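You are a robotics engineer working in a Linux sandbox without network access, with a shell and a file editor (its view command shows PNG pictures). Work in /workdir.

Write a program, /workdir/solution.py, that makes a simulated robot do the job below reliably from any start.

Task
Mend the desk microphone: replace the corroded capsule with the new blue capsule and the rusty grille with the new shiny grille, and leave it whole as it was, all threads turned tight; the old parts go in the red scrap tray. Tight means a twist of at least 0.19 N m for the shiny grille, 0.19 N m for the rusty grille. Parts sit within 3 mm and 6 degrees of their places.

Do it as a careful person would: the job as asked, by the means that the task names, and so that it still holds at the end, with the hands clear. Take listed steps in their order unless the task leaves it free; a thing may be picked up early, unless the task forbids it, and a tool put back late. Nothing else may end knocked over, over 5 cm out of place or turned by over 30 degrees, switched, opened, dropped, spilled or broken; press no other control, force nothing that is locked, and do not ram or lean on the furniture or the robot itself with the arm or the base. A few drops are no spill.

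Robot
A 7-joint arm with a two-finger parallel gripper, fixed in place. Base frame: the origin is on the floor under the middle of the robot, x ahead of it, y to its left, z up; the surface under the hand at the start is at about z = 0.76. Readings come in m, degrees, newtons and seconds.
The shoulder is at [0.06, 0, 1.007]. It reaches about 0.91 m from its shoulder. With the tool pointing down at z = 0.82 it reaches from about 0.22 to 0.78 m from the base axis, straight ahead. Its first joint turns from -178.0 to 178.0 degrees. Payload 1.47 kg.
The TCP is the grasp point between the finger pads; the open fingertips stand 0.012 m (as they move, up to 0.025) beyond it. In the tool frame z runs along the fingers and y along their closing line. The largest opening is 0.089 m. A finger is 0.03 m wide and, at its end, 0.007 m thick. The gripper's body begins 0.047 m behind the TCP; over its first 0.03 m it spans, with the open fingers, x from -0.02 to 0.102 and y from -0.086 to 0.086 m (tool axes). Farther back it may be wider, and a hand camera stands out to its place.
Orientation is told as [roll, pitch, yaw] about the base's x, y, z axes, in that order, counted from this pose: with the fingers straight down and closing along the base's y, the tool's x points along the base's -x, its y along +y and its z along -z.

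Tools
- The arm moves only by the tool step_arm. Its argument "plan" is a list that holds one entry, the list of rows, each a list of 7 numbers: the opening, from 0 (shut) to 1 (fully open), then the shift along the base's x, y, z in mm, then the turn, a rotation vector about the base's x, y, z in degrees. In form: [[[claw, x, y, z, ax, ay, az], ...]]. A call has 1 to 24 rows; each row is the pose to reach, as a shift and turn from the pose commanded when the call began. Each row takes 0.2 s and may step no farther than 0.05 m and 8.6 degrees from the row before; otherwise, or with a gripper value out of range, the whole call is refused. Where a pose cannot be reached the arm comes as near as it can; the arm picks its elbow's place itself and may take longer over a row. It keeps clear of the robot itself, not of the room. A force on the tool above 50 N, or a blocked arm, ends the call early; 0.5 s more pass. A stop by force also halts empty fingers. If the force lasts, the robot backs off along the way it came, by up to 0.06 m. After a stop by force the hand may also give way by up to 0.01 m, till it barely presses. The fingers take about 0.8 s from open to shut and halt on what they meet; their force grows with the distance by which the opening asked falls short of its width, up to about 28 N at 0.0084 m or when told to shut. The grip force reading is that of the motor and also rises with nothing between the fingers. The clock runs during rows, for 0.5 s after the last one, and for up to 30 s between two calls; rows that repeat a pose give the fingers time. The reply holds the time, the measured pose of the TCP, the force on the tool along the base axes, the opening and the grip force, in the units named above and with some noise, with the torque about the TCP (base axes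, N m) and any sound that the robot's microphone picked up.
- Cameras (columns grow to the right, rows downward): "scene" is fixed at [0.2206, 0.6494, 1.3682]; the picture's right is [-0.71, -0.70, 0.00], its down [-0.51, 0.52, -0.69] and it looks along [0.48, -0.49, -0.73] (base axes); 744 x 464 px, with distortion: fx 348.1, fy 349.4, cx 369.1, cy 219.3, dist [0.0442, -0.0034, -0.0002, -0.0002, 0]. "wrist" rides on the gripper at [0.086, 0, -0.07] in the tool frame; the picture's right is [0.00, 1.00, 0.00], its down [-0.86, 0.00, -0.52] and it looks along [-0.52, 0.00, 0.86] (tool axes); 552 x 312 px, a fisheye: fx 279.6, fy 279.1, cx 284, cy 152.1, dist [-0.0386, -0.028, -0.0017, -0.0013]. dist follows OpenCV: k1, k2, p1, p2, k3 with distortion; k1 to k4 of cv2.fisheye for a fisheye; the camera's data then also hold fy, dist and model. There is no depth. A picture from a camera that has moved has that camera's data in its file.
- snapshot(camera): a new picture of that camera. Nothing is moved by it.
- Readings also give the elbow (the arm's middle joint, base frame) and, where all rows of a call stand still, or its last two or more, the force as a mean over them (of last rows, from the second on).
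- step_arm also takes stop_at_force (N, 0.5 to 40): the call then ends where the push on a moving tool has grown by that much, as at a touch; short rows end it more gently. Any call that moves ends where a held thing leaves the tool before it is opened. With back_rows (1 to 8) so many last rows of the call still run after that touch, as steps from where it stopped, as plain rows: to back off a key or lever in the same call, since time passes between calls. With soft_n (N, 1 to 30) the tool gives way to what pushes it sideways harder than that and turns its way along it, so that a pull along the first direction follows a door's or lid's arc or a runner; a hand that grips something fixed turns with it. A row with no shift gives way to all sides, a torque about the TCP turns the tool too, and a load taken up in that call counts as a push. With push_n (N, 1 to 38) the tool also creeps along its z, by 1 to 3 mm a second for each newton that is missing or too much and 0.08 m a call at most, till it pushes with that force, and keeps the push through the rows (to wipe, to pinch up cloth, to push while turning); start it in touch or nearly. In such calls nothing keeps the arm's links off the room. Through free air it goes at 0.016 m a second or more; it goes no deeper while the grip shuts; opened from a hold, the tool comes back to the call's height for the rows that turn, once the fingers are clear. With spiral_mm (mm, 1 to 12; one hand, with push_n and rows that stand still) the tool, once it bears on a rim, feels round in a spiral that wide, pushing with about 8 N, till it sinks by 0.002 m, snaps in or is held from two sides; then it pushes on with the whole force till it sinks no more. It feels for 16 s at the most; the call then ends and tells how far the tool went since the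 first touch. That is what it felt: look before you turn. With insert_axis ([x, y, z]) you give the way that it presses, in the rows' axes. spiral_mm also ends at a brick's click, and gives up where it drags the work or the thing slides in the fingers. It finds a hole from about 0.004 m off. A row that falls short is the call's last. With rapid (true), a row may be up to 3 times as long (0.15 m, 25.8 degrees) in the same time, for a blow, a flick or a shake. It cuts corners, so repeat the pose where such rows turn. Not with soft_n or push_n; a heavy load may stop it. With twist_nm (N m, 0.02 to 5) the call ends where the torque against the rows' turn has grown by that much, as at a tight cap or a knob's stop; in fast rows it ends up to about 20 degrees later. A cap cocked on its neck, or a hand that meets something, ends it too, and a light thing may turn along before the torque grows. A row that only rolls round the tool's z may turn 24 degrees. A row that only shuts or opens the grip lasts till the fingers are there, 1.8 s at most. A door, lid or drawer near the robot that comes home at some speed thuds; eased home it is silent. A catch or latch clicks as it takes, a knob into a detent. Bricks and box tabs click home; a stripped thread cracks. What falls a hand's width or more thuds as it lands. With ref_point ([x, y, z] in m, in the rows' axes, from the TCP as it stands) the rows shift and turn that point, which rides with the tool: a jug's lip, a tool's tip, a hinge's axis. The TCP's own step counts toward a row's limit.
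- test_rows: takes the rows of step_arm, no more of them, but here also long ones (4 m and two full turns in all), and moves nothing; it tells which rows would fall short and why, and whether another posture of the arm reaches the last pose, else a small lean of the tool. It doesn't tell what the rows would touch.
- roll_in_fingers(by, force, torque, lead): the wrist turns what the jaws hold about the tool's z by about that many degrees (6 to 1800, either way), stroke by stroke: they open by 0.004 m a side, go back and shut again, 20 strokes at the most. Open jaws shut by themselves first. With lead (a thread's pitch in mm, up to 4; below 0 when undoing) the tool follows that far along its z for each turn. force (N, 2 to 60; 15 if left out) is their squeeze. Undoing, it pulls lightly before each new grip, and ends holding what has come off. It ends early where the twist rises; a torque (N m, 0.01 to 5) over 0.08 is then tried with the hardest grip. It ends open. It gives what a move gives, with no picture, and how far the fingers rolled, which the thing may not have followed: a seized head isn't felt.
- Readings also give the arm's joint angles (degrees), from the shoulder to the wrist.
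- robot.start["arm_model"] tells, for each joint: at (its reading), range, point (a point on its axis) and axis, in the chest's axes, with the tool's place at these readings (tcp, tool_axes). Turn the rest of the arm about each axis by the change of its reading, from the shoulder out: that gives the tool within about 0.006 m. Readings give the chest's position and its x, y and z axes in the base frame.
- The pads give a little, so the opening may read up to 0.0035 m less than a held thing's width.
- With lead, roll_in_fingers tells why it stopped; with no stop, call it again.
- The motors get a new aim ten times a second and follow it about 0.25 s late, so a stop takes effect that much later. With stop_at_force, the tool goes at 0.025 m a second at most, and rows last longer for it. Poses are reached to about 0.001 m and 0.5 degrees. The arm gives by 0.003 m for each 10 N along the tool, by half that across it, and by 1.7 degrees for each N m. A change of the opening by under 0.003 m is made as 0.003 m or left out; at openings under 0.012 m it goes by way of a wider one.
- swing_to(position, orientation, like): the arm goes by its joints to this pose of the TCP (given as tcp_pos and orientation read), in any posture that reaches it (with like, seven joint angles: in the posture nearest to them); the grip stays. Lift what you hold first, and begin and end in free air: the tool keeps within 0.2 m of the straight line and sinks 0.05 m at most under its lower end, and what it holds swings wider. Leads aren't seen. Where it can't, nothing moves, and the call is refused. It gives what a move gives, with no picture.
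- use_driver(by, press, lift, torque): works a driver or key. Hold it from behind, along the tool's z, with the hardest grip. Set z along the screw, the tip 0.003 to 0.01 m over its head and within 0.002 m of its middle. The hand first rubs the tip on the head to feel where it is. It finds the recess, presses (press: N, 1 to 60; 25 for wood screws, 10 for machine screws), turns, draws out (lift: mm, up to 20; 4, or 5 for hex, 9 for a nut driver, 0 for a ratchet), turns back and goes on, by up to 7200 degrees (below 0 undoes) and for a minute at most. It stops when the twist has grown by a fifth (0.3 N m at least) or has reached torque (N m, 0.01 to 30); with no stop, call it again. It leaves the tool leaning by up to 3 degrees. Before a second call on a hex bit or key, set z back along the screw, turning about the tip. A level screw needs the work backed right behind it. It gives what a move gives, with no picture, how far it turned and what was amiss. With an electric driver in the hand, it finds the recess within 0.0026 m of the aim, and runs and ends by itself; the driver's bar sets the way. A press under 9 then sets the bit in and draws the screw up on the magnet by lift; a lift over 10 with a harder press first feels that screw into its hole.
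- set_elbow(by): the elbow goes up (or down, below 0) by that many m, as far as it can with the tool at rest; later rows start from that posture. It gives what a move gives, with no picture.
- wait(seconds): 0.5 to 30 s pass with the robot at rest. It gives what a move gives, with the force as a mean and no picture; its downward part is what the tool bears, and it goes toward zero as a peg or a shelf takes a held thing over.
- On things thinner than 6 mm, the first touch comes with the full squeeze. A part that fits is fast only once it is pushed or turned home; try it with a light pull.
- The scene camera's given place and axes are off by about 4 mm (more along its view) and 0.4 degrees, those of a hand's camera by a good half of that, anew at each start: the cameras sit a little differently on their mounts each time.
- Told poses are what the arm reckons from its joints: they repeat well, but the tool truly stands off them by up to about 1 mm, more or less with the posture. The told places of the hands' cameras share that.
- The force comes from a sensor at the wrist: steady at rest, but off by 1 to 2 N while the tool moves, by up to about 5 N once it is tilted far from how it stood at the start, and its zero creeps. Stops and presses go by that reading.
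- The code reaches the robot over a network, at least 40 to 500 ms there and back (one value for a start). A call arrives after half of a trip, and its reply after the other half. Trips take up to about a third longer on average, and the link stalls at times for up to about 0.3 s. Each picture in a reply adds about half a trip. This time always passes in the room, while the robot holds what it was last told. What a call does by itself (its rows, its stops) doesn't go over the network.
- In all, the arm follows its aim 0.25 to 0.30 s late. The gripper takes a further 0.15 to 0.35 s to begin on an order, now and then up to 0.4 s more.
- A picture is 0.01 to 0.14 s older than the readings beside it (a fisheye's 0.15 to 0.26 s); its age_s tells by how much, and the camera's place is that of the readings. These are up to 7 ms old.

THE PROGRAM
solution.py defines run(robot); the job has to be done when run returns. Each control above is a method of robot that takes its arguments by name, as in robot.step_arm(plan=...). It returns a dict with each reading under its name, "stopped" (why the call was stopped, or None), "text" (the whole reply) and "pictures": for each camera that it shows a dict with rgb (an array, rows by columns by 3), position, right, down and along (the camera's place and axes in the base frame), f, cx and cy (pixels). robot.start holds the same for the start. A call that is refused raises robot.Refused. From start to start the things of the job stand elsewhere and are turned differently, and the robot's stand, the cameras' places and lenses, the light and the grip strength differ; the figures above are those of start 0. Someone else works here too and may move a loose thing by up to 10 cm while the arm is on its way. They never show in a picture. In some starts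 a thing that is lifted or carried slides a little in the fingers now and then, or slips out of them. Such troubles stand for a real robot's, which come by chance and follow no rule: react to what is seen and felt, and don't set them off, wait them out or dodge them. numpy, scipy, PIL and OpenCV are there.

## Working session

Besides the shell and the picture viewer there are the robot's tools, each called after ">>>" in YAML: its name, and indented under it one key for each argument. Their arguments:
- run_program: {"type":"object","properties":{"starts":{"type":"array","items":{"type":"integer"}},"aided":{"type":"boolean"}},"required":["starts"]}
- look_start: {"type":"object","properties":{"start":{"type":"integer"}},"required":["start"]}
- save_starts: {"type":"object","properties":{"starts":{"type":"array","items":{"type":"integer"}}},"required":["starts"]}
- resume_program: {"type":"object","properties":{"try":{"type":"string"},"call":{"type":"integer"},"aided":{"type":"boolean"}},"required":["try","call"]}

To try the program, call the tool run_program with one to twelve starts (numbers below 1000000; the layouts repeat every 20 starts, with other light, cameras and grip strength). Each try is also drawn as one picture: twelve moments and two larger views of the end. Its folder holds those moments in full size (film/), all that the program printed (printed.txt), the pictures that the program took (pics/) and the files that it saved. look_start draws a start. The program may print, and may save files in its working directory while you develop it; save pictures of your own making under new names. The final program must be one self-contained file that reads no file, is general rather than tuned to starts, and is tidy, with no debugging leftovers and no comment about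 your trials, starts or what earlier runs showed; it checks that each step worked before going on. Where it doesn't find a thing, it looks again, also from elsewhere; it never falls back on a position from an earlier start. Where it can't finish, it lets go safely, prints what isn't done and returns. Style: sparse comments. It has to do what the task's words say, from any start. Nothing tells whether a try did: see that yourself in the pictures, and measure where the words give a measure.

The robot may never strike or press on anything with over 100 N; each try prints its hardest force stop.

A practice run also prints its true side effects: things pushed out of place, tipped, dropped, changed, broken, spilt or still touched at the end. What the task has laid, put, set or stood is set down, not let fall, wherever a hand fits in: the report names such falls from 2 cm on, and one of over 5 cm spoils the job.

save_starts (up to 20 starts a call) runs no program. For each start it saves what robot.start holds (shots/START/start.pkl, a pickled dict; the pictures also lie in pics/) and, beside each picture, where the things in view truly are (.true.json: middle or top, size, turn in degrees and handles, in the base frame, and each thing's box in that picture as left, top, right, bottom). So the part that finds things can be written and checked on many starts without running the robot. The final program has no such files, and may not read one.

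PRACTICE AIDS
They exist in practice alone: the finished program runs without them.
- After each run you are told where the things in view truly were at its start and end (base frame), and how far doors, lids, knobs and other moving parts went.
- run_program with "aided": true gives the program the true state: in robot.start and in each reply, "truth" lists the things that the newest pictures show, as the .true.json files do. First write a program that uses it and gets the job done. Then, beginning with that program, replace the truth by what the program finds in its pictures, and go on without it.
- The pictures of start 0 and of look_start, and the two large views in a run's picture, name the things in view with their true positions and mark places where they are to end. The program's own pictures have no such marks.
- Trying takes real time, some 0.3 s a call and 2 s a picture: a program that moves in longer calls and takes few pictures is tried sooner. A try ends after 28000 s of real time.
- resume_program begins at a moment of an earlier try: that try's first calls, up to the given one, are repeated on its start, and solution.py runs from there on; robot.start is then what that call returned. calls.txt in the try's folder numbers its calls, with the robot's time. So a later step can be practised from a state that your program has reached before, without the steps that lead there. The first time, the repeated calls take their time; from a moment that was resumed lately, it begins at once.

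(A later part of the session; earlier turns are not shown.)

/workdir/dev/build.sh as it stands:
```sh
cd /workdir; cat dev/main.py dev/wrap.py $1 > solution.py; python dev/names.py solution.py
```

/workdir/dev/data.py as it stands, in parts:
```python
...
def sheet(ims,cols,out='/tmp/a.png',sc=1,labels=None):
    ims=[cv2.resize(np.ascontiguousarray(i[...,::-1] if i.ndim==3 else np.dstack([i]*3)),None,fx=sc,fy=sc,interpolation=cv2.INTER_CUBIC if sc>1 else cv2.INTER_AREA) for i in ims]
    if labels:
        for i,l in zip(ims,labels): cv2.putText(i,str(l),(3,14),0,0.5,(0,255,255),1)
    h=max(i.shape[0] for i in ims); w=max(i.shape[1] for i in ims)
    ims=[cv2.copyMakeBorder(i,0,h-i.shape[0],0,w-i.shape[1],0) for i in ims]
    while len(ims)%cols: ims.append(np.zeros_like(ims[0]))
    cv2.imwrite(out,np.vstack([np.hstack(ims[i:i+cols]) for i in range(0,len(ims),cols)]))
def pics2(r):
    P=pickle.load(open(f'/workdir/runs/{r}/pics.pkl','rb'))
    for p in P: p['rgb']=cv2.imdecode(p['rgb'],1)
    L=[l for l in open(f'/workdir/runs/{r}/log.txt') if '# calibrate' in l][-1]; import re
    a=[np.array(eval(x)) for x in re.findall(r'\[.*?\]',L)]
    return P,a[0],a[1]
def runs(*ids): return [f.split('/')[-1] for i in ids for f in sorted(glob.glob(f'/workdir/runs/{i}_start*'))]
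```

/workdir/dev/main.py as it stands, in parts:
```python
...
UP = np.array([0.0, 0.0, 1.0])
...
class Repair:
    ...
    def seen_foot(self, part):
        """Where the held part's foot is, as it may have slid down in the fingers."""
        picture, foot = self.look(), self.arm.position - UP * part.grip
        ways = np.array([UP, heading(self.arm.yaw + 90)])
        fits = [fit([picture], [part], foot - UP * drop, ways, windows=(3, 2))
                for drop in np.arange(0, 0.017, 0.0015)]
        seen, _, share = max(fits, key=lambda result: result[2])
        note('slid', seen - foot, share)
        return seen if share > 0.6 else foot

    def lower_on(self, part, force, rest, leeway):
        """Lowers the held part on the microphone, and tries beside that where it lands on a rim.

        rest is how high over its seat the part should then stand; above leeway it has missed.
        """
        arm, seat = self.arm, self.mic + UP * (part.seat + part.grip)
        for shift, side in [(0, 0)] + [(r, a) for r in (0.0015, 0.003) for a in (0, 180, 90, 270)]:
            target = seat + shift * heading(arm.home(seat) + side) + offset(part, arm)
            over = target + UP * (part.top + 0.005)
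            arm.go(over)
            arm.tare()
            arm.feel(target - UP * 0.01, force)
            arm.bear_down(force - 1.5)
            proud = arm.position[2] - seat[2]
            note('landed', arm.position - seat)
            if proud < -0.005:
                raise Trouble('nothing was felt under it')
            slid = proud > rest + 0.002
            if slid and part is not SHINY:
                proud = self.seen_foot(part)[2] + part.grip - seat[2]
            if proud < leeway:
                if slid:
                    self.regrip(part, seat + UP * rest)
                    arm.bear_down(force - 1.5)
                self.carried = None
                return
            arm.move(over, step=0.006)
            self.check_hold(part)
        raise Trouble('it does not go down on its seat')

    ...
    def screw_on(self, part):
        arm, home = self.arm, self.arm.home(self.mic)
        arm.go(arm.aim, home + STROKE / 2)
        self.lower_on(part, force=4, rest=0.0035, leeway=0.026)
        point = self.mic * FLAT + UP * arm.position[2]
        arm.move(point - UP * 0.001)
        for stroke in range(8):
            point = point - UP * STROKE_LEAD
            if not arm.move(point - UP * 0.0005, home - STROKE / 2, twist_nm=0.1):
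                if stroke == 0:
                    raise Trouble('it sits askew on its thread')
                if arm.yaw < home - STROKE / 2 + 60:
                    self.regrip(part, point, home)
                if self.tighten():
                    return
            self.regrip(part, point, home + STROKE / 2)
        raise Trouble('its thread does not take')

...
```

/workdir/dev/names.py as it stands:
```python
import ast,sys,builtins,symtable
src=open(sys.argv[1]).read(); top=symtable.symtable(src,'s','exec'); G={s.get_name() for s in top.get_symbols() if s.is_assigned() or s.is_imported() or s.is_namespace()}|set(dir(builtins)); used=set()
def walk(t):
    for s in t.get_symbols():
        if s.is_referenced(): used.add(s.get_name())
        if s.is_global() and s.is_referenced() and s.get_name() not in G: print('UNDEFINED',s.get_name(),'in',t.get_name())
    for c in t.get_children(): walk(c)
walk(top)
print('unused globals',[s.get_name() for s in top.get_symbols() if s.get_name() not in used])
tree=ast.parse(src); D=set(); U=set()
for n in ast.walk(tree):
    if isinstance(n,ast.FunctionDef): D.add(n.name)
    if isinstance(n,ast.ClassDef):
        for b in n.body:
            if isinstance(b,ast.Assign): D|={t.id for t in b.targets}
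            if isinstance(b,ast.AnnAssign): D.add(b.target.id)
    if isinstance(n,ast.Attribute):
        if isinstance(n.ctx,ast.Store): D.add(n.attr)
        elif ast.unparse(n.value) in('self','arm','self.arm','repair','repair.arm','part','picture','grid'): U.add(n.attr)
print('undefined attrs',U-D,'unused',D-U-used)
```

>>> run_program:
  starts: [49,50,51,52,53,54,55,56,57,58,59,63]

```text
start 49: the program ran to its end; ended at 544 s after 288 calls; force stops 0; side effects: none; picture: runs/021_start49/film.png
truly, at the start (base frame, m): blue capsule middle [0.349, 0.455, 0.781], turned -45.0 degrees; shiny grille middle [0.415, 0.507, 0.794], turned -45.0 degrees; rusty grille middle [0.518, 0.376, 0.922], turned -45.0 degrees; mic scrap top [0.629, 0.259, 0.769], turned -45.0 degrees; desk microphone middle [0.518, 0.376, 0.833], turned -45.0 degrees; microphone job tray middle [0.502, 0.361, 0.767], turned -45.0 degrees; red scrap tray middle [0.629, 0.259, 0.777], turned -45.0 degrees; cross screwdriver middle [0.601, 0.587, 0.775], turned 39.0 degrees
truly, at the end (base frame, m): shiny grille middle [0.519, 0.377, 0.922], turned 74.0 degrees; corroded capsule middle [0.602, 0.24, 0.784], turned -39.0 degrees; rusty grille middle [0.643, 0.281, 0.798], turned -140.0 degrees; desk microphone middle [0.519, 0.377, 0.833], turned -46.0 degrees; microphone job tray middle [0.502, 0.361, 0.767], turned -45.0 degrees
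The microphone is mended.

start 50: the program ran to its end; ended at 548 s after 275 calls; force stops 0; side effects: none; picture: runs/021_start50/film.png
truly, at the start (base frame, m): blue capsule middle [0.242, 0.49, 0.781], turned -45.0 degrees; shiny grille middle [0.309, 0.542, 0.794], turned -45.0 degrees; rusty grille middle [0.411, 0.412, 0.922], turned -45.0 degrees; mic scrap top [0.523, 0.294, 0.769], turned -45.0 degrees
truly, at the end (base frame, m): shiny grille middle [0.411, 0.412, 0.922], turned 78.0 degrees; corroded capsule middle [0.495, 0.276, 0.784], turned -49.0 degrees; rusty grille middle [0.535, 0.316, 0.798], turned -150.0 degrees; mic scrap top [0.523, 0.294, 0.769], turned -45.0 degrees; desk microphone middle [0.411, 0.412, 0.833], turned -46.0 degrees; microphone job tray middle [0.396, 0.396, 0.767], turned -45.0 degrees; red scrap tray middle [0.523, 0.294, 0.777], turned -45.0 degrees
The microphone is mended.

start 51: the program ran to its end; ended at 528 s after 284 calls; force stops 0; side effects: none; picture: runs/021_start51/film.png
truly, at the start (base frame, m): blue capsule middle [0.313, 0.419, 0.781], turned -45.0 degrees; shiny grille middle [0.38, 0.472, 0.794], turned -45.0 degrees; rusty grille middle [0.482, 0.341, 0.922], turned -45.0 degrees; mic scrap top [0.594, 0.224, 0.769], turned -45.0 degrees; desk microphone middle [0.482, 0.341, 0.833], turned -45.0 degrees; microphone job tray middle [0.467, 0.325, 0.767], turned -45.0 degrees; red scrap tray middle [0.594, 0.224, 0.777], turned -45.0 degrees; insulating tape middle [0.7, 0.347, 0.769], turned -45.0 degrees; pliers middle [0.67, 0.447, 0.768], turned 35.0 degrees; flat screwdriver middle [0.611, 0.52, 0.775], turned 50.0 degrees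; block battery middle [0.758, 0.261, 0.768], turned -35.0 degrees
truly, at the end (base frame, m): shiny grille middle [0.483, 0.341, 0.922], turned 76.0 degrees; corroded capsule middle [0.567, 0.205, 0.784], turned -38.0 degrees; rusty grille middle [0.608, 0.245, 0.798], turned -139.0 degrees; mic scrap top [0.594, 0.224, 0.769], turned -45.0 degrees; desk microphone middle [0.483, 0.341, 0.833], turned -46.0 degrees; microphone job tray middle [0.467, 0.325, 0.767], turned -45.0 degrees; red scrap tray middle [0.594, 0.224, 0.777], turned -45.0 degrees
The microphone is mended.

start 52: the program ran to its end; ended at 550 s after 279 calls; force stops 0; side effects: none; picture: runs/021_start52/film.png
truly, at the start (base frame, m): blue capsule middle [0.278, 0.596, 0.781], turned -45.0 degrees; shiny grille middle [0.344, 0.648, 0.794], turned -45.0 degrees; rusty grille middle [0.447, 0.518, 0.922], turned -45.0 degrees; mic scrap top [0.559, 0.4, 0.769], turned -45.0 degrees
truly, at the end (base frame, m): shiny grille middle [0.447, 0.518, 0.922], turned 83.0 degrees; corroded capsule middle [0.531, 0.383, 0.784], turned -53.0 degrees; rusty grille middle [0.572, 0.423, 0.798], turned -152.0 degrees; mic scrap top [0.559, 0.4, 0.769], turned -45.0 degrees
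The microphone is mended.

start 53: the program ran to its end; ended at 575 s after 277 calls; force stops 0; side effects: none; picture: runs/021_start53/film.png
truly, at the start (base frame, m): blue capsule middle [0.242, 0.49, 0.781], turned -45.0 degrees; shiny grille middle [0.309, 0.542, 0.794], turned -45.0 degrees; rusty grille middle [0.411, 0.412, 0.922], turned -45.0 degrees; mic scrap top [0.523, 0.294, 0.769], turned -45.0 degrees; desk microphone middle [0.411, 0.412, 0.833], turned -45.0 degrees; microphone job tray middle [0.396, 0.396, 0.767], turned -45.0 degrees; red scrap tray middle [0.523, 0.294, 0.777], turned -45.0 degrees; cross screwdriver middle [0.495, 0.622, 0.775], turned 39.0 degrees; flat screwdriver middle [0.541, 0.591, 0.775], turned 50.0 degrees; pliers middle [0.599, 0.518, 0.768], turned 35.0 degrees
truly, at the end (base frame, m): shiny grille middle [0.411, 0.412, 0.922], turned 78.0 degrees; corroded capsule middle [0.496, 0.277, 0.784], turned -50.0 degrees; rusty grille middle [0.537, 0.317, 0.798], turned -150.0 degrees; mic scrap top [0.523, 0.294, 0.769], turned -45.0 degrees; desk microphone middle [0.411, 0.412, 0.833], turned -47.0 degrees; microphone job tray middle [0.395, 0.396, 0.767], turned -45.0 degrees; red scrap tray middle [0.523, 0.294, 0.777], turned -45.0 degrees
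The microphone is mended.

start 54: the program ran to its end; ended at 567 s after 302 calls; force stops 0; side effects: none; picture: runs/021_start54/film.png
truly, at the start (base frame, m): blue capsule middle [0.207, 0.384, 0.781], turned -45.0 degrees; shiny grille middle [0.274, 0.436, 0.794], turned -45.0 degrees; rusty grille middle [0.376, 0.305, 0.922], turned -45.0 degrees; mic scrap top [0.488, 0.188, 0.769], turned -45.0 degrees
truly, at the end (base frame, m): shiny grille middle [0.379, 0.306, 0.922], turned 74.0 degrees; corroded capsule middle [0.463, 0.169, 0.784], turned -44.0 degrees; rusty grille middle [0.503, 0.211, 0.798], turned -145.0 degrees; mic scrap top [0.489, 0.188, 0.769], turned -45.0 degrees; desk microphone middle [0.379, 0.306, 0.833], turned -46.0 degrees; microphone job tray middle [0.362, 0.29, 0.767], turned -45.0 degrees; red scrap tray middle [0.489, 0.188, 0.777], turned -45.0 degrees
The microphone is mended.

start 55: the program ran to its end; ended at 637 s after 280 calls; force stops 0; side effects: none; picture: runs/021_start55/film.png
truly, at the start (base frame, m): blue capsule middle [0.278, 0.455, 0.781], turned -45.0 degrees; shiny grille middle [0.344, 0.507, 0.794], turned -45.0 degrees; rusty grille middle [0.447, 0.376, 0.922], turned -45.0 degrees; mic scrap top [0.559, 0.259, 0.769], turned -45.0 degrees
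truly, at the end (base frame, m): shiny grille middle [0.447, 0.376, 0.922], turned 77.0 degrees; corroded capsule middle [0.53, 0.239, 0.784], turned -44.0 degrees; rusty grille middle [0.571, 0.28, 0.798], turned -145.0 degrees; mic scrap top [0.558, 0.259, 0.769], turned -45.0 degrees; desk microphone middle [0.447, 0.376, 0.833], turned -46.0 degrees; microphone job tray middle [0.431, 0.361, 0.767], turned -45.0 degrees; red scrap tray middle [0.558, 0.259, 0.777], turned -45.0 degrees
The microphone is mended.

start 56: the program ran to its end; ended at 550 s after 292 calls; force stops 0; side effects: none; picture: runs/021_start56/film.png
truly, at the start (base frame, m): blue capsule middle [0.278, 0.596, 0.781], turned -45.0 degrees; shiny grille middle [0.344, 0.649, 0.794], turned -45.0 degrees; rusty grille middle [0.447, 0.518, 0.922], turned -45.0 degrees; mic scrap top [0.558, 0.4, 0.769], turned -45.0 degrees; red scrap tray middle [0.558, 0.4, 0.777], turned -45.0 degrees; microphone leaflet middle [0.769, 0.183, 0.893], turned -48.0 degrees
truly, at the end (base frame, m): shiny grille middle [0.447, 0.518, 0.922], turned 87.0 degrees; corroded capsule middle [0.533, 0.385, 0.784], turned -53.0 degrees; rusty grille middle [0.571, 0.423, 0.798], turned -153.0 degrees; mic scrap top [0.558, 0.401, 0.769], turned -45.0 degrees
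The microphone is mended.

start 57: the program ran to its end; ended at 524 s after 273 calls; force stops 0; side effects: none; picture: runs/021_start57/film.png
truly, at the start (base frame, m): blue capsule middle [0.207, 0.525, 0.781], turned -45.0 degrees; shiny grille middle [0.273, 0.578, 0.794], turned -45.0 degrees; rusty grille middle [0.376, 0.447, 0.922], turned -45.0 degrees; mic scrap top [0.488, 0.33, 0.769], turned -45.0 degrees
truly, at the end (base frame, m): shiny grille middle [0.376, 0.448, 0.922], turned 82.0 degrees; corroded capsule middle [0.461, 0.312, 0.784], turned -55.0 degrees; rusty grille middle [0.501, 0.352, 0.798], turned -155.0 degrees; mic scrap top [0.488, 0.33, 0.769], turned -45.0 degrees; desk microphone middle [0.376, 0.448, 0.833], turned -46.0 degrees; microphone job tray middle [0.36, 0.432, 0.767], turned -45.0 degrees; red scrap tray middle [0.488, 0.33, 0.777], turned -45.0 degrees
The microphone is mended.

start 58: the program ran to its end; ended at 627 s after 281 calls; force stops 0; side effects: none; picture: runs/021_start58/film.png
truly, at the start (base frame, m): blue capsule middle [0.313, 0.49, 0.781], turned -45.0 degrees; shiny grille middle [0.38, 0.542, 0.794], turned -45.0 degrees; rusty grille middle [0.482, 0.412, 0.922], turned -45.0 degrees; mic scrap top [0.594, 0.294, 0.769], turned -45.0 degrees; desk microphone middle [0.482, 0.412, 0.833], turned -45.0 degrees; microphone job tray middle [0.467, 0.396, 0.767], turned -45.0 degrees
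truly, at the end (base frame, m): shiny grille middle [0.482, 0.412, 0.922], turned 78.0 degrees; corroded capsule middle [0.567, 0.276, 0.784], turned -44.0 degrees; rusty grille middle [0.607, 0.316, 0.798], turned -144.0 degrees; mic scrap top [0.594, 0.294, 0.769], turned -45.0 degrees; desk microphone middle [0.482, 0.412, 0.833], turned -46.0 degrees; microphone job tray middle [0.467, 0.396, 0.767], turned -45.0 degrees
The microphone is mended.

start 59: the program ran to its end; ended at 572 s after 287 calls; force stops 0; side effects: none; picture: runs/021_start59/film.png
truly, at the start (base frame, m): blue capsule middle [0.207, 0.455, 0.781], turned -45.0 degrees; shiny grille middle [0.273, 0.507, 0.794], turned -45.0 degrees; rusty grille middle [0.376, 0.376, 0.922], turned -45.0 degrees; mic scrap top [0.488, 0.259, 0.769], turned -45.0 degrees; desk microphone middle [0.376, 0.376, 0.833], turned -45.0 degrees; microphone job tray middle [0.36, 0.361, 0.767], turned -45.0 degrees
truly, at the end (base frame, m): shiny grille middle [0.377, 0.376, 0.922], turned 76.0 degrees; corroded capsule middle [0.461, 0.24, 0.784], turned -50.0 degrees; rusty grille middle [0.501, 0.281, 0.798], turned -150.0 degrees; mic scrap top [0.488, 0.259, 0.769], turned -45.0 degrees; desk microphone middle [0.377, 0.376, 0.833], turned -47.0 degrees; microphone job tray middle [0.361, 0.361, 0.767], turned -45.0 degrees; red scrap tray middle [0.488, 0.259, 0.777], turned -45.0 degrees
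The microphone is mended.

start 63: the program ran to its end; ended at 535 s after 285 calls; force stops 0; side effects: none; picture: runs/021_start63/film.png
truly, at the start (base frame, m): blue capsule middle [0.242, 0.561, 0.781], turned -45.0 degrees; shiny grille middle [0.309, 0.613, 0.794], turned -45.0 degrees; rusty grille middle [0.411, 0.482, 0.922], turned -45.0 degrees; mic scrap top [0.523, 0.365, 0.769], turned -45.0 degrees
truly, at the end (base frame, m): shiny grille middle [0.412, 0.482, 0.922], turned 80.0 degrees; corroded capsule middle [0.497, 0.346, 0.784], turned -56.0 degrees; rusty grille middle [0.537, 0.387, 0.798], turned -153.0 degrees; mic scrap top [0.523, 0.365, 0.769], turned -45.0 degrees; desk microphone middle [0.412, 0.482, 0.833], turned -46.0 degrees; microphone job tray middle [0.396, 0.467, 0.767], turned -45.0 degrees
The microphone is mended.
```

```bash
cd /workdir && python dev/sumlog.py 021 | sed -E "s/g \['[0-9.]+'\] //"; cat > /tmp/q.py <<'E'
import sys; sys.path.insert(0,'/workdir/dev')
from data import *; from main import *
ims=[];lab=[]
for r in runs('021'):
    P,m,mt=pics2(r)
    row=[]
    o=[p for p in P if 'over_microphone<bears<take<install' in p['name']]
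    for p in o[1:3]: row.append(p['rgb'][70:190,234:334])
    row.append(cv2.resize(P[-1]['rgb'][55:235,120:460],(227,120),interpolation=cv2.INTER_AREA))
    ims.append(np.hstack(row)); lab.append(r[9:])
sheet(ims,3,sc=1.1,labels=lab)
E
python /tmp/q.py
```

```text
021_start49 crown0.4 L-0.1 L0.2 pop-1 L-0.2 L0.9 snap31 crown0.0 L-0.2 crown-0.2 L7.9 crown-0.2 | tw [0.33, 0.32, 0.59]
021_start50 crown-0.2 L0.5 L0.0 pop-0 L0.6 L0.2 snap19 crown0.3 L-0.5 crown0.0 L3.2 crown0.2 | tw [0.32, 0.32, 0.46]
021_start51 crown0.4 L-0.3 L0.4 pop-1 L0.1 L0.6 snap24 crown-0.2 L-0.1 crown-0.2 L3.1 crown-0.2 | tw [0.33, 0.35, 0.55]
021_start52 crown0.9 L0.0 L-0.2 pop-0 L0.2 L0.4 snap22 crown-0.1 L-0.2 crown-0.3 L3.5 crown0.0 | tw [0.31, 0.31, 0.38]
021_start53 crown0.0 L-0.1 L9.5 pop-1 L-0.2 L0.2 snap27 crown0.0 L-0.1 crown-0.3 L3.6 crown0.0 | tw [0.34, 0.3, 0.58]
021_start54 crown0.2 L0.0 L-0.8 pop-0 L0.9 L0.5 snap28 crown0.1 L-0.3 crown0.0 L3.1 crown0.3 | tw [0.34, 0.36, 0.55]
021_start55 crown0.2 L0.2 L0.0 pop-0 L0.4 L0.3 snap18 crown0.1 L-0.2 crown-0.2 L3.2 crown0.0 | tw [0.31, 0.33, 0.47]
021_start56 crown0.7 L0.0 L0.2 pop-1 L0.3 L0.8 snap19 crown-0.1 L0.5 crown-0.3 L24.4 crown-0.1 | tw [0.33, 0.34, 0.42]
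021_start57 crown0.5 L0.2 L-0.3 pop-2 L0.3 L1.3 snap25 crown0.1 L0.3 crown0.0 L2.6 crown0.4 | tw [0.33, 0.31, 0.46]
021_start58 crown-0.2 L0.7 L-0.4 pop-1 L-0.2 L0.5 snap23 crown0.1 L-0.1 crown0.0 L3.0 crown0.0 | tw [0.31, 0.32, 0.55]
021_start59 crown0.4 L0.2 L-0.4 pop0 L0.1 L0.4 snap29 crown-0.2 L0.2 crown-0.3 L3.3 crown-0.2 | tw [0.33, 0.31, 0.52]
021_start63 crown0.1 L0.3 L0.1 pop-1 L3.8 L-0.3 snap25 crown0.0 L-0.4 crown-0.5 L3.4 crown-0.1 | tw [0.36, 0.32, 0.48]
```

View /tmp/a.png

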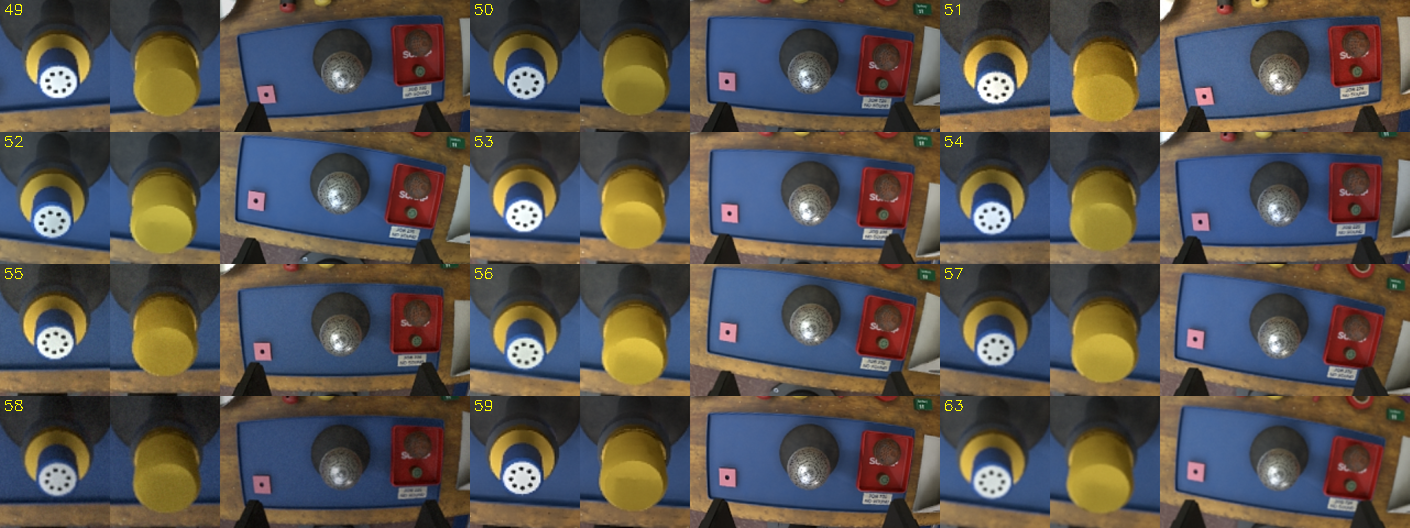

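```bash
cd /workdir && awk '/STEP screw/{c++} c==1' runs/021_start56/log.txt | awk '/# fetch/{c++} c>=1' | head -24 | sed -E 's/ j7=[-0-9.]+//; s/ t=[0-9.]+//; s/\[send<(............).*\] p=/\1 p=/' | cut -c1-165; cat > /tmp/q.py <<'E'
import sys; sys.path.insert(0,'/workdir/dev')
from data import *; from main import *
ims=[]
for r in('021_start56','021_start52'):
    P,m,mt=pics2(r); ims.append([p for p in P if 'over_microphone<install' in p['name']][-1]['rgb'][:,130:430])
for r in('021_start53','021_start52'):
    P,m,mt=pics2(r); ims.append([p for p in P if 'park' in p['name']][1]['rgb'][:,130:430])
sheet(ims,4,sc=1.2,labels=[56,52,53,52])
E
python /tmp/q.py
```

```text
   # fetch shiny grille [0.3439, 0.6486, 0.7657] 0.9375
209 go<grasp<fet p=[0.3441, 0.6487, 0.8584] o=[-0.1, -0.1, -113.5] F=[0.01, 0.05, 0.21] M=[0.01, 0.02, -0.02] w=0.07 g=0.1  
210 grip<grasp<f p=[0.3441, 0.6487, 0.8584] o=[-0.1, -0.1, -113.5] F=[-0.01, 0.03, 0.21] M=[-0.01, -0.01, -0.02] w=0.07 g=0.1  
211 grasp<fetch< p=[0.3444, 0.6492, 0.7945] o=[-0.1, -0.1, -113.5] F=[-0.02, 0.04, -0.05] M=[0.0, 0.01, 0.0] w=0.07 g=0.0  
212 grip<close_o p=[0.3444, 0.6493, 0.7948] o=[-0.1, 0.0, -113.5] F=[-0.01, 0.0, 0.06] M=[-0.01, 0.03, 0.0] w=0.0536 g=27.5  
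213 go<lift<fetc p=[0.3449, 0.6502, 0.825] o=[-0.1, 0.0, -113.5] F=[0.04, 0.06, -0.31] M=[0.01, 0.01, -0.02] w=0.0536 g=27.5  
214 go<lift<fetc p=[0.3448, 0.649, 0.825] o=[-0.1, 0.0, -113.5] F=[0.02, -0.01, -0.41] M=[0.02, -0.03, -0.01] w=0.0536 g=27.7  
215 go<rise<trav p=[0.3445, 0.6489, 0.8654] o=[0.2, -0.3, -113.5] F=[0.01, -0.17, -0.1] M=[-0.03, 0.01, -0.02] w=0.0528 g=25.1  
216 go<rise<trav p=[0.3297, 0.6152, 1.0004] o=[0.2, -0.2, -113.5] F=[-0.01, -0.26, -0.12] M=[0.01, 0.04, -0.01] w=0.0528 g=26.1  
217 go<travel<ov p=[0.4464, 0.5181, 1.0008] o=[0.1, -0.2, -126.4] F=[0.32, -0.21, -0.3] M=[0.01, 0.01, -0.01] w=0.0528 g=26.4  
218 PIC 30 over_microphone<install
   # mic [0.4469, 0.5189, 0.7657] 0.8065
219 go<screw_on< p=[0.4469, 0.5185, 1.0001] o=[0.1, -0.2, 13.4] F=[0.03, -0.23, -0.28] M=[0.05, -0.01, -0.01] w=0.0528 g=26.2  
220 go<lower_on< p=[0.4471, 0.5185, 0.9858] o=[0.1, -0.2, 13.4] F=[0.15, 0.06, -0.43] M=[0.0, 0.0, 0.0] w=0.0528 g=26.4  
221 feel<lower_o p=[0.4471, 0.5185, 0.9472] o=[0.0, -0.1, 13.4] F=[0.8, 0.2, 0.3] M=[-0.04, 0.07, -0.02] w=0.0528 g=26.3  stopped in row 17: force
222 bear_down<lo p=[0.4471, 0.5185, 0.9471] o=[0.0, -0.1, 13.4] F=[0.53, 0.13, 1.82] M=[-0.05, 0.1, -0.01] w=0.0528 g=26.3  
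223 bear_down<lo p=[0.447, 0.5185, 0.9471] o=[0.0, -0.1, 13.4] F=[0.4, 0.1, 3.67] M=[-0.1, 0.08, -0.02] w=0.0528 g=26.3  
   # landed [0.0001, -0.0004, 0.0244]
224 grip<let_go< p=[0.447, 0.5185, 0.9473] o=[0.0, -0.1, 13.4] F=[0.23, 0.04, 0.29] M=[0.04, -0.02, -0.01] w=0.066 g=0.0  
225 regrip<lower p=[0.4468, 0.5185, 0.9257] o=[0.0, -0.1, 13.4] F=[0.2, -0.08, -0.14] M=[0.01, 0.02, -0.01] w=0.066 g=0.1  
226 go<regrip<lo p=[0.4468, 0.5186, 0.9259] o=[0.0, -0.1, 13.4] F=[0.05, -0.06, 0.13] M=[0.0, 0.0, -0.01] w=0.066 g=0.0  
227 grip<close_o p=[0.4469, 0.5184, 0.9261] o=[0.0, -0.1, 13.4] F=[0.15, -0.19, 0.2] M=[0.0, 0.03, -0.02] w=0.0524 g=27.1  
228 bear_down<lo p=[0.4469, 0.5184, 0.9261] o=[0.0, -0.1, 13.4] F=[-0.04, -0.51, 1.99] M=[-0.02, 0.01, -0.02] w=0.0524 g=27.3  
229 bear_down<lo p=[0.4469, 0.5184, 0.9261] o=[0.0, -0.1, 13.4] F=[-0.11, -0.67, 3.82] M=[-0.01, 0.06, -0.01] w=0.0524 g=27.7  
```

View /tmp/a.png

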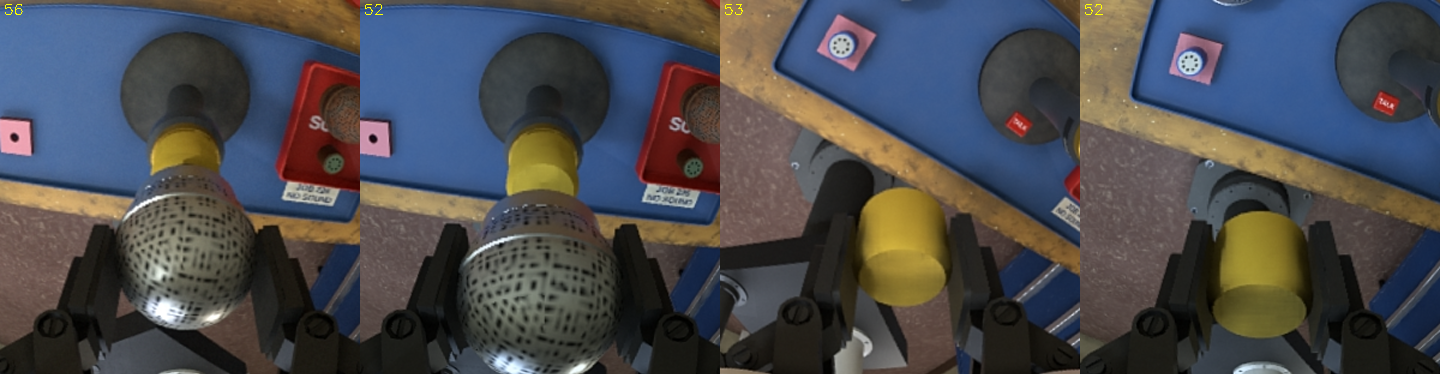

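```bash
cd /workdir/dev && python - <<'E'
s=open('main.py').read()
def rep(a,b):
    global s
    assert s.count(a)==1,(s.count(a),a)
    s=s.replace(a,b)
rep("leeway=0.026","leeway=0.033")
rep("np.arange(0, 0.017, 0.0015)","np.arange(0, 0.023, 0.0015)")
rep("over = target + UP * (part.top + 0.005)","over = target + UP * (part.top + 0.015)")
open('main.py','w').write(s)
E
sh build.sh
```

```text
unused globals []
undefined attrs set() unused {'__getattr__', '__init__', 'Refused'}
```

>>> run_program:
  starts: [1060,2061,3062,4064,5065,6066,7067,8068,9069,10072,11074,12076]

```text
start 1060: the program ran to its end; ended at 562 s after 288 calls; force stops 0; side effects: none; picture: runs/022_start1060/film.png
truly, at the start (base frame, m): blue capsule middle [0.242, 0.419, 0.781], turned -45.0 degrees; shiny grille middle [0.309, 0.472, 0.794], turned -45.0 degrees; rusty grille middle [0.411, 0.341, 0.922], turned -45.0 degrees; mic scrap top [0.523, 0.224, 0.769], turned -45.0 degrees
truly, at the end (base frame, m): shiny grille middle [0.412, 0.341, 0.922], turned 75.0 degrees; corroded capsule middle [0.495, 0.204, 0.784], turned -44.0 degrees; rusty grille middle [0.536, 0.245, 0.798], turned -145.0 degrees; mic scrap top [0.523, 0.223, 0.769], turned -45.0 degrees; desk microphone middle [0.412, 0.341, 0.833], turned -46.0 degrees; microphone job tray middle [0.396, 0.325, 0.767], turned -45.0 degrees; red scrap tray middle [0.523, 0.223, 0.777], turned -45.0 degrees
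The microphone is mended.

start 2061: the program ran to its end; ended at 516 s after 275 calls; force stops 0; side effects: none; picture: runs/022_start2061/film.png
truly, at the start (base frame, m): blue capsule middle [0.242, 0.349, 0.781], turned -45.0 degrees; shiny grille middle [0.309, 0.401, 0.794], turned -45.0 degrees; rusty grille middle [0.411, 0.27, 0.922], turned -45.0 degrees; mic scrap top [0.523, 0.153, 0.769], turned -45.0 degrees; desk microphone middle [0.411, 0.27, 0.833], turned -45.0 degrees; microphone job tray middle [0.396, 0.255, 0.767], turned -45.0 degrees
truly, at the end (base frame, m): shiny grille middle [0.412, 0.271, 0.922], turned 73.0 degrees; corroded capsule middle [0.494, 0.135, 0.784], turned -37.0 degrees; rusty grille middle [0.536, 0.175, 0.798], turned -138.0 degrees; mic scrap top [0.523, 0.153, 0.769], turned -45.0 degrees; desk microphone middle [0.412, 0.271, 0.833], turned -46.0 degrees; microphone job tray middle [0.396, 0.255, 0.767], turned -45.0 degrees; red scrap tray middle [0.523, 0.153, 0.777], turned -45.0 degrees
The microphone is mended.

start 3062: the program ran to its end; ended at 544 s after 281 calls; force stops 0; side effects: none; picture: runs/022_start3062/film.png
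truly, at the start (base frame, m): blue capsule middle [0.207, 0.525, 0.781], turned -45.0 degrees; shiny grille middle [0.273, 0.578, 0.794], turned -45.0 degrees; rusty grille middle [0.376, 0.447, 0.922], turned -45.0 degrees; mic scrap top [0.488, 0.33, 0.769], turned -45.0 degrees
truly, at the end (base frame, m): shiny grille middle [0.376, 0.447, 0.922], turned 78.0 degrees; corroded capsule middle [0.462, 0.311, 0.784], turned -56.0 degrees; rusty grille middle [0.501, 0.351, 0.798], turned -152.0 degrees; mic scrap top [0.488, 0.33, 0.769], turned -45.0 degrees; desk microphone middle [0.376, 0.447, 0.833], turned -46.0 degrees; microphone job tray middle [0.361, 0.432, 0.767], turned -45.0 degrees; red scrap tray middle [0.488, 0.33, 0.777], turned -45.0 degrees
The microphone is mended.

start 4064: the program ran to its end; ended at 646 s after 279 calls; force stops 0; side effects: none; picture: runs/022_start4064/film.png
truly, at the start (base frame, m): blue capsule middle [0.313, 0.49, 0.781], turned -45.0 degrees; shiny grille middle [0.38, 0.543, 0.794], turned -45.0 degrees; rusty grille middle [0.482, 0.412, 0.922], turned -45.0 degrees; mic scrap top [0.594, 0.294, 0.769], turned -45.0 degrees
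truly, at the end (base frame, m): shiny grille middle [0.483, 0.411, 0.922], turned 78.0 degrees; corroded capsule middle [0.567, 0.276, 0.784], turned -35.0 degrees; rusty grille middle [0.606, 0.314, 0.798], turned -145.0 degrees; mic scrap top [0.594, 0.294, 0.769], turned -45.0 degrees; desk microphone middle [0.483, 0.411, 0.833], turned -46.0 degrees; microphone job tray middle [0.467, 0.396, 0.767], turned -45.0 degrees
The microphone is mended.

start 5065: the program ran to its end; ended at 577 s after 285 calls; force stops 0; side effects: none; picture: runs/022_start5065/film.png
truly, at the start (base frame, m): blue capsule middle [0.313, 0.49, 0.781], turned -45.0 degrees; shiny grille middle [0.38, 0.543, 0.794], turned -45.0 degrees; rusty grille middle [0.482, 0.412, 0.922], turned -45.0 degrees; mic scrap top [0.594, 0.294, 0.769], turned -45.0 degrees; desk microphone middle [0.482, 0.412, 0.833], turned -45.0 degrees; microphone job tray middle [0.467, 0.396, 0.767], turned -45.0 degrees
truly, at the end (base frame, m): shiny grille middle [0.482, 0.412, 0.922], turned 78.0 degrees; corroded capsule middle [0.567, 0.278, 0.784], turned -44.0 degrees; rusty grille middle [0.607, 0.316, 0.798], turned -145.0 degrees; mic scrap top [0.594, 0.294, 0.769], turned -45.0 degrees; desk microphone middle [0.482, 0.412, 0.833], turned -46.0 degrees; microphone job tray middle [0.467, 0.396, 0.767], turned -45.0 degrees
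The microphone is mended.

start 6066: the program ran to its end; ended at 623 s after 288 calls; force stops 0; side effects: none; picture: runs/022_start6066/film.png
truly, at the start (base frame, m): blue capsule middle [0.242, 0.49, 0.781], turned -45.0 degrees; shiny grille middle [0.309, 0.542, 0.794], turned -45.0 degrees; rusty grille middle [0.411, 0.412, 0.922], turned -45.0 degrees; mic scrap top [0.523, 0.294, 0.769], turned -45.0 degrees; desk microphone middle [0.411, 0.412, 0.833], turned -45.0 degrees; microphone job tray middle [0.396, 0.396, 0.767], turned -45.0 degrees; red scrap tray middle [0.523, 0.294, 0.777], turned -45.0 degrees
truly, at the end (base frame, m): shiny grille middle [0.411, 0.412, 0.922], turned 78.0 degrees; corroded capsule middle [0.497, 0.277, 0.784], turned -50.0 degrees; rusty grille middle [0.536, 0.316, 0.798], turned -150.0 degrees; mic scrap top [0.523, 0.294, 0.769], turned -45.0 degrees; desk microphone middle [0.411, 0.412, 0.833], turned -46.0 degrees; microphone job tray middle [0.396, 0.396, 0.767], turned -45.0 degrees; red scrap tray middle [0.523, 0.294, 0.777], turned -45.0 degrees
The microphone is mended.

start 7067: the program ran to its end; ended at 525 s after 272 calls; force stops 0; side effects: none; picture: runs/022_start7067/film.png
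truly, at the start (base frame, m): blue capsule middle [0.278, 0.455, 0.781], turned -45.0 degrees; shiny grille middle [0.344, 0.507, 0.794], turned -45.0 degrees; rusty grille middle [0.447, 0.376, 0.922], turned -45.0 degrees; mic scrap top [0.559, 0.259, 0.769], turned -45.0 degrees; desk microphone middle [0.447, 0.376, 0.833], turned -45.0 degrees; microphone job tray middle [0.431, 0.361, 0.767], turned -45.0 degrees; red scrap tray middle [0.559, 0.259, 0.777], turned -45.0 degrees
truly, at the end (base frame, m): shiny grille middle [0.446, 0.377, 0.922], turned 77.0 degrees; corroded capsule middle [0.531, 0.242, 0.784], turned -44.0 degrees; rusty grille middle [0.571, 0.283, 0.798], turned -147.0 degrees; mic scrap top [0.558, 0.259, 0.769], turned -45.0 degrees; desk microphone middle [0.446, 0.377, 0.833], turned -46.0 degrees; microphone job tray middle [0.431, 0.361, 0.767], turned -45.0 degrees; red scrap tray middle [0.558, 0.259, 0.777], turned -45.0 degrees
The microphone is mended.

start 8068: the program ran to its end; ended at 555 s after 284 calls; force stops 0; side effects: none; picture: runs/022_start8068/film.png
truly, at the start (base frame, m): blue capsule middle [0.101, 0.49, 0.781], turned -45.0 degrees; shiny grille middle [0.167, 0.542, 0.794], turned -45.0 degrees; rusty grille middle [0.27, 0.412, 0.922], turned -45.0 degrees; mic scrap top [0.382, 0.294, 0.769], turned -45.0 degrees; desk microphone middle [0.27, 0.412, 0.833], turned -45.0 degrees; microphone job tray middle [0.254, 0.396, 0.767], turned -45.0 degrees; cross screwdriver middle [0.353, 0.622, 0.775], turned 39.0 degrees; red scrap tray middle [0.382, 0.294, 0.777], turned -45.0 degrees; flat screwdriver middle [0.399, 0.591, 0.775], turned 50.0 degrees; pliers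 middle [0.457, 0.518, 0.768], turned 35.0 degrees
truly, at the end (base frame, m): shiny grille middle [0.27, 0.413, 0.922], turned 77.0 degrees; corroded capsule middle [0.354, 0.276, 0.784], turned -62.0 degrees; rusty grille middle [0.395, 0.315, 0.798], turned -163.0 degrees; mic scrap top [0.382, 0.295, 0.769], turned -45.0 degrees; desk microphone middle [0.27, 0.413, 0.833], turned -46.0 degrees; microphone job tray middle [0.254, 0.396, 0.767], turned -45.0 degrees; red scrap tray middle [0.382, 0.295, 0.777], turned -45.0 degrees
The microphone is mended.

start 9069: the program ran to its end; ended at 578 s after 271 calls; force stops 0; side effects: none; picture: runs/022_start9069/film.png
truly, at the start (base frame, m): blue capsule middle [0.348, 0.455, 0.781], turned -45.0 degrees; shiny grille middle [0.415, 0.507, 0.794], turned -45.0 degrees; rusty grille middle [0.517, 0.376, 0.922], turned -45.0 degrees; mic scrap top [0.629, 0.259, 0.769], turned -45.0 degrees; desk microphone middle [0.517, 0.376, 0.833], turned -45.0 degrees; microphone job tray middle [0.502, 0.361, 0.767], turned -45.0 degrees
truly, at the end (base frame, m): shiny grille middle [0.518, 0.377, 0.922], turned 77.0 degrees; corroded capsule middle [0.602, 0.242, 0.784], turned -38.0 degrees; rusty grille middle [0.642, 0.281, 0.798], turned -140.0 degrees; mic scrap top [0.629, 0.259, 0.769], turned -45.0 degrees; desk microphone middle [0.518, 0.377, 0.833], turned -46.0 degrees; microphone job tray middle [0.502, 0.361, 0.767], turned -45.0 degrees
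The microphone is mended.

start 10072: the program ran to its end; ended at 574 s after 281 calls; force stops 0; side effects: none; picture: runs/022_start10072/film.png
truly, at the start (base frame, m): blue capsule middle [0.278, 0.596, 0.781], turned -45.0 degrees; shiny grille middle [0.344, 0.649, 0.794], turned -45.0 degrees; rusty grille middle [0.447, 0.518, 0.922], turned -45.0 degrees; mic scrap top [0.558, 0.4, 0.769], turned -45.0 degrees; red scrap tray middle [0.558, 0.4, 0.777], turned -45.0 degrees; microphone leaflet middle [0.789, 0.164, 0.893], turned -46.0 degrees; desk microphone middle [0.447, 0.518, 0.833], turned -45.0 degrees
truly, at the end (base frame, m): shiny grille middle [0.447, 0.519, 0.922], turned 80.0 degrees; corroded capsule middle [0.532, 0.383, 0.784], turned -56.0 degrees; rusty grille middle [0.572, 0.423, 0.798], turned -152.0 degrees; mic scrap top [0.558, 0.401, 0.769], turned -45.0 degrees
The microphone is mended.

start 11074: the program ran to its end; ended at 604 s after 289 calls; force stops 0; side effects: none; picture: runs/022_start11074/film.png
truly, at the start (base frame, m): blue capsule middle [0.207, 0.384, 0.781], turned -45.0 degrees; shiny grille middle [0.273, 0.436, 0.794], turned -45.0 degrees; rusty grille middle [0.376, 0.306, 0.922], turned -45.0 degrees; mic scrap top [0.488, 0.188, 0.769], turned -45.0 degrees; red scrap tray middle [0.488, 0.188, 0.777], turned -45.0 degrees; microphone leaflet middle [0.703, -0.062, 0.893], turned -47.0 degrees; desk microphone middle [0.376, 0.306, 0.833], turned -45.0 degrees; microphone job tray middle [0.361, 0.29, 0.767], turned -45.0 degrees
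truly, at the end (base frame, m): shiny grille middle [0.377, 0.306, 0.922], turned 74.0 degrees; corroded capsule middle [0.461, 0.17, 0.784], turned -44.0 degrees; rusty grille middle [0.502, 0.21, 0.798], turned -145.0 degrees; mic scrap top [0.488, 0.188, 0.769], turned -45.0 degrees; desk microphone middle [0.377, 0.306, 0.833], turned -46.0 degrees; microphone job tray middle [0.361, 0.29, 0.767], turned -45.0 degrees; red scrap tray middle [0.488, 0.188, 0.777], turned -45.0 degrees
Trying to scrap the corroded capsule: it sticks.
The microphone is mended.

start 12076: the program ran to its end; ended at 538 s after 287 calls; force stops 0; side effects: none; picture: runs/022_start12076/film.png
truly, at the start (base frame, m): blue capsule middle [0.278, 0.596, 0.781], turned -45.0 degrees; shiny grille middle [0.344, 0.648, 0.794], turned -45.0 degrees; rusty grille middle [0.447, 0.518, 0.922], turned -45.0 degrees; mic scrap top [0.559, 0.4, 0.769], turned -45.0 degrees
truly, at the end (base frame, m): shiny grille middle [0.447, 0.517, 0.922], turned 81.0 degrees; corroded capsule middle [0.533, 0.383, 0.784], turned -53.0 degrees; rusty grille middle [0.571, 0.422, 0.798], turned -153.0 degrees; mic scrap top [0.558, 0.4, 0.769], turned -45.0 degrees
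The microphone is mended.
```

```bash
cd /workdir && python dev/sumlog.py 022 | sed -E "s/g \['[0-9.]+'\] //; s/022_start//; s/crown/c/g"; awk '/STEP scrap the corr/{c++} c>=1' runs/022_start11074/log.txt | awk '/STEP press/{exit} {print}' | grep -E "send<pull<|TROUBLE" | sed -E 's/.* p=\[[^,]*, [^,]*, ([^]]*)\].* F=\[[^,]*, [^,]*, ([^]]*)\].* j7=[-0-9.]+ /\1:\2/' | tr '\n' ' '; echo; for r in runs/02[12]_*; do awk '/STEP scrap the corr/{c++} c>=1' $r/log.txt | awk '/STEP press/{exit} {print}' | grep -E "send<pull<" | sed -E 's/.* F=\[[^,]*, [^,]*, ([^]]*)\].*/\1/' | sort -n | head -1; done | sort -n | tr '\n' ' '
```

```text
1060 c-0.2 L1.5 L0.2 pop-0 L0.6 L1.7 snap30 c0.1 L0.0 c0.0 L3.0 c0.1 | tw [0.33, 0.35, 0.52]
2061 c0.3 L0.2 L0.6 pop-1 L0.0 L0.1 snap17 c-0.1 L-0.1 c-0.3 L3.5 c-0.1 | tw [0.35, 0.39, 0.56]
3062 c0.5 L0.6 L0.0 pop-0 L3.5 L0.2 snap26 c0.2 L0.3 c0.0 L3.9 c0.0 | tw [0.34, 0.33, 0.4]
4064 c0.2 L0.0 L-0.4 pop0 L0.5 L0.4 snap24 c0.4 L-0.6 c0.0 L5.2 c0.3 | tw [0.33, 0.34, 0.53]
5065 c-0.2 L0.2 L-0.4 pop0 L0.1 L-0.1 snap26 c0.0 L-0.1 c-0.2 L3.4 c-0.1 | tw [0.3, 0.31, 0.48]
6066 c0.3 L0.5 L0.2 pop-0 L0.5 L0.3 snap28 c0.0 L-0.1 c-0.2 L3.2 c-0.2 | tw [0.32, 0.35, 0.58]
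7067 c-0.1 L0.7 L0.2 pop-0 L-0.1 L0.2 snap20 c-0.1 L0.0 c-0.2 L3.1 c0.0 | tw [0.34, 0.32, 0.41]
8068 c0.3 L0.5 L0.2 pop-0 L0.2 L0.6 snap26 c-0.2 L-0.6 c-0.2 L3.0 c-0.1 | tw [0.35, 0.3, 0.46]
9069 c0.1 L0.1 L-0.5 pop0 L0.3 L0.0 snap22 c-0.1 L-0.2 c-0.3 L3.4 c-0.1 | tw [0.33, 0.34, 0.53]
10072 c0.5 L0.1 L0.5 pop-1 L2.8 L0.0 snap16 c-0.2 L0.9 c-0.4 L3.8 c-0.1 | tw [0.3, 0.3, 0.42]
11074 c0.7 L0.5 L0.1 pop-11 TROUBLE scrap the corroded capsule it sticks L-1.5 L4.5 slid [-0.0001, 0.0001, -0.0] 0.9667 L0.7 snap15 c-0.2 L-0.1 c-0.2 L3.0 c-0.1 | tw [0.33, 0.32, 0.54]
12076 c-0.3 L0.2 L0.5 pop-1 L0.0 L0.1 snap26 c0.0 L-0.4 c-0.1 L3.8 c0.1 | tw [0.35, 0.34, 0.56]
0.9293:-4.35  0.9293:-7.96  0.9388:-10.76HEARD pop  0.9305:2.53     # TROUBLE scrap the corroded capsule it sticks 0.9313:0.14  0.9321:0.02  0.9338:-0.02  0.9359:0.01  
-14.08 -13.94 -13.7 -13.7 -12.82 -12.81 -12.71 -12.69 -12.63 -12.5 -12.0 -11.02 -10.78 -10.76 -10.46 -10.38 -10.23 -10.2 -10.17 -10.09 -9.91 -9.9 -9.79 -9.59 
```

```bash
cd /workdir && grep -n "def pull" -A48 dev/main.py && grep -n "def heard" -A8 dev/main.py && cat dev/final.sh
```

```text
592:    def pull(self, limit):
593-        """Draws upward in small steps; False where the pull passes the limit first."""
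594-        arm = self.arm
595-        start = arm.aim
596-        arm.tare()
597-        for _ in range(40):
598-            arm.move(arm.aim + UP * 0.0015)
599-            if -arm.load[2] > limit:
600-                break
601-            if arm.position[2] > start[2] + 0.005:
602-                if -arm.load[2] < 8:
603-                    return True
604-                break
605-        arm.move(start, step=0.003)
606-        return False
607-
608:    def pull_off(self, part):
609-        self.grasp(part, self.mic + UP * part.seat)
610-        if not self.pull(36):
611-            raise Trouble('it sticks')
612-        self.lift(part, 0.035)
613-
614-    def take(self, part, fitted):
615-        if self.carried is part:
616-            return
617-        if not self.bears(part, fitted):
618-            self.fetch(part)
619-        elif part in (RUSTY, SHINY):
620-            self.unscrew(part)
621-        else:
622-            self.pull_off(part)
623-
624-    def set_down(self, part, foot):
625-        """Lowers the held part until it stands; True where it is then seen there."""
626-        arm = self.arm
627-        arm.go(foot + UP * (part.grip + 0.045))
628-        peek(self, 'down')
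629-        if not arm.feel(foot + UP * (part.grip - 0.012), 3):
630-            raise Trouble('nothing was felt under it')
631-        note('landed', arm.position - foot - UP * part.grip)
632-        self.let_go(part)
633-        arm.go(self.above(foot, part.grip + 0.08), step=0.015)
634-        return self.look().spot(part, foot, 0.02) is not None
635-
636-    def scrap(self, part):
637-        """Sets the held part down in its own half of the red tray."""
638-        arm, spot = self.arm, partial(spot_scrap_tray, near=self.mic)
639-        self.travel(arm.aim, arm.home(arm.aim))
640-        for _ in range(4):
641-            middle, angle = spot(self.look()) or self.search('the scrap tray', spot)
642-            yaw = self.free_yaw(part, middle, angle + np.arange(0, 360, 90))
643-            side = heading(yaw + 90)
644-            foot = (middle + heading(yaw) * (-0.025 if part is RUSTY else 0.031)
645-                    + side * np.clip((self.mic - middle) @ side, -0.007, 0.007))
646-            there = apart(foot, arm.aim) < 0.01 and abs(arm.tilt) < 1
647-            self.travel(foot, yaw)
648-            if there:
649-                break
650-        else:
651-            raise Trouble('the scrap tray is not seen clearly')
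652-        if not self.set_down(part, foot) and part in self.spot_loose(self.overview(self.mic)):
653-            raise Trouble('it did not stay in the tray')
654-
655-    def park(self, part):
656-        self.travel(self.mic, self.arm.home(self.mic))
277:    def heard(self, *sounds):
278-        return any(sound in str(self.reply.get('heard')) for sound in sounds)
279-
280-    def holds(self, part):
281-        return abs(self.reply['width'] - part.width) < 0.004 and self.opening < part.width
282-
283-    def home(self, point):
284-        """The yaw in the middle of the wrist's range; it turns the camera away from the robot."""
285-        x, y, _ = point - self.shoulder
cd /workdir; grep -vE '^\s*(note|peek|finish)\(' dev/main.py | sed 's/ + offset(part, arm)//' > solution.py; python dev/names.py solution.py; awk 'length>100{print FILENAME": long "FNR}' solution.py; wc -l solution.py
```

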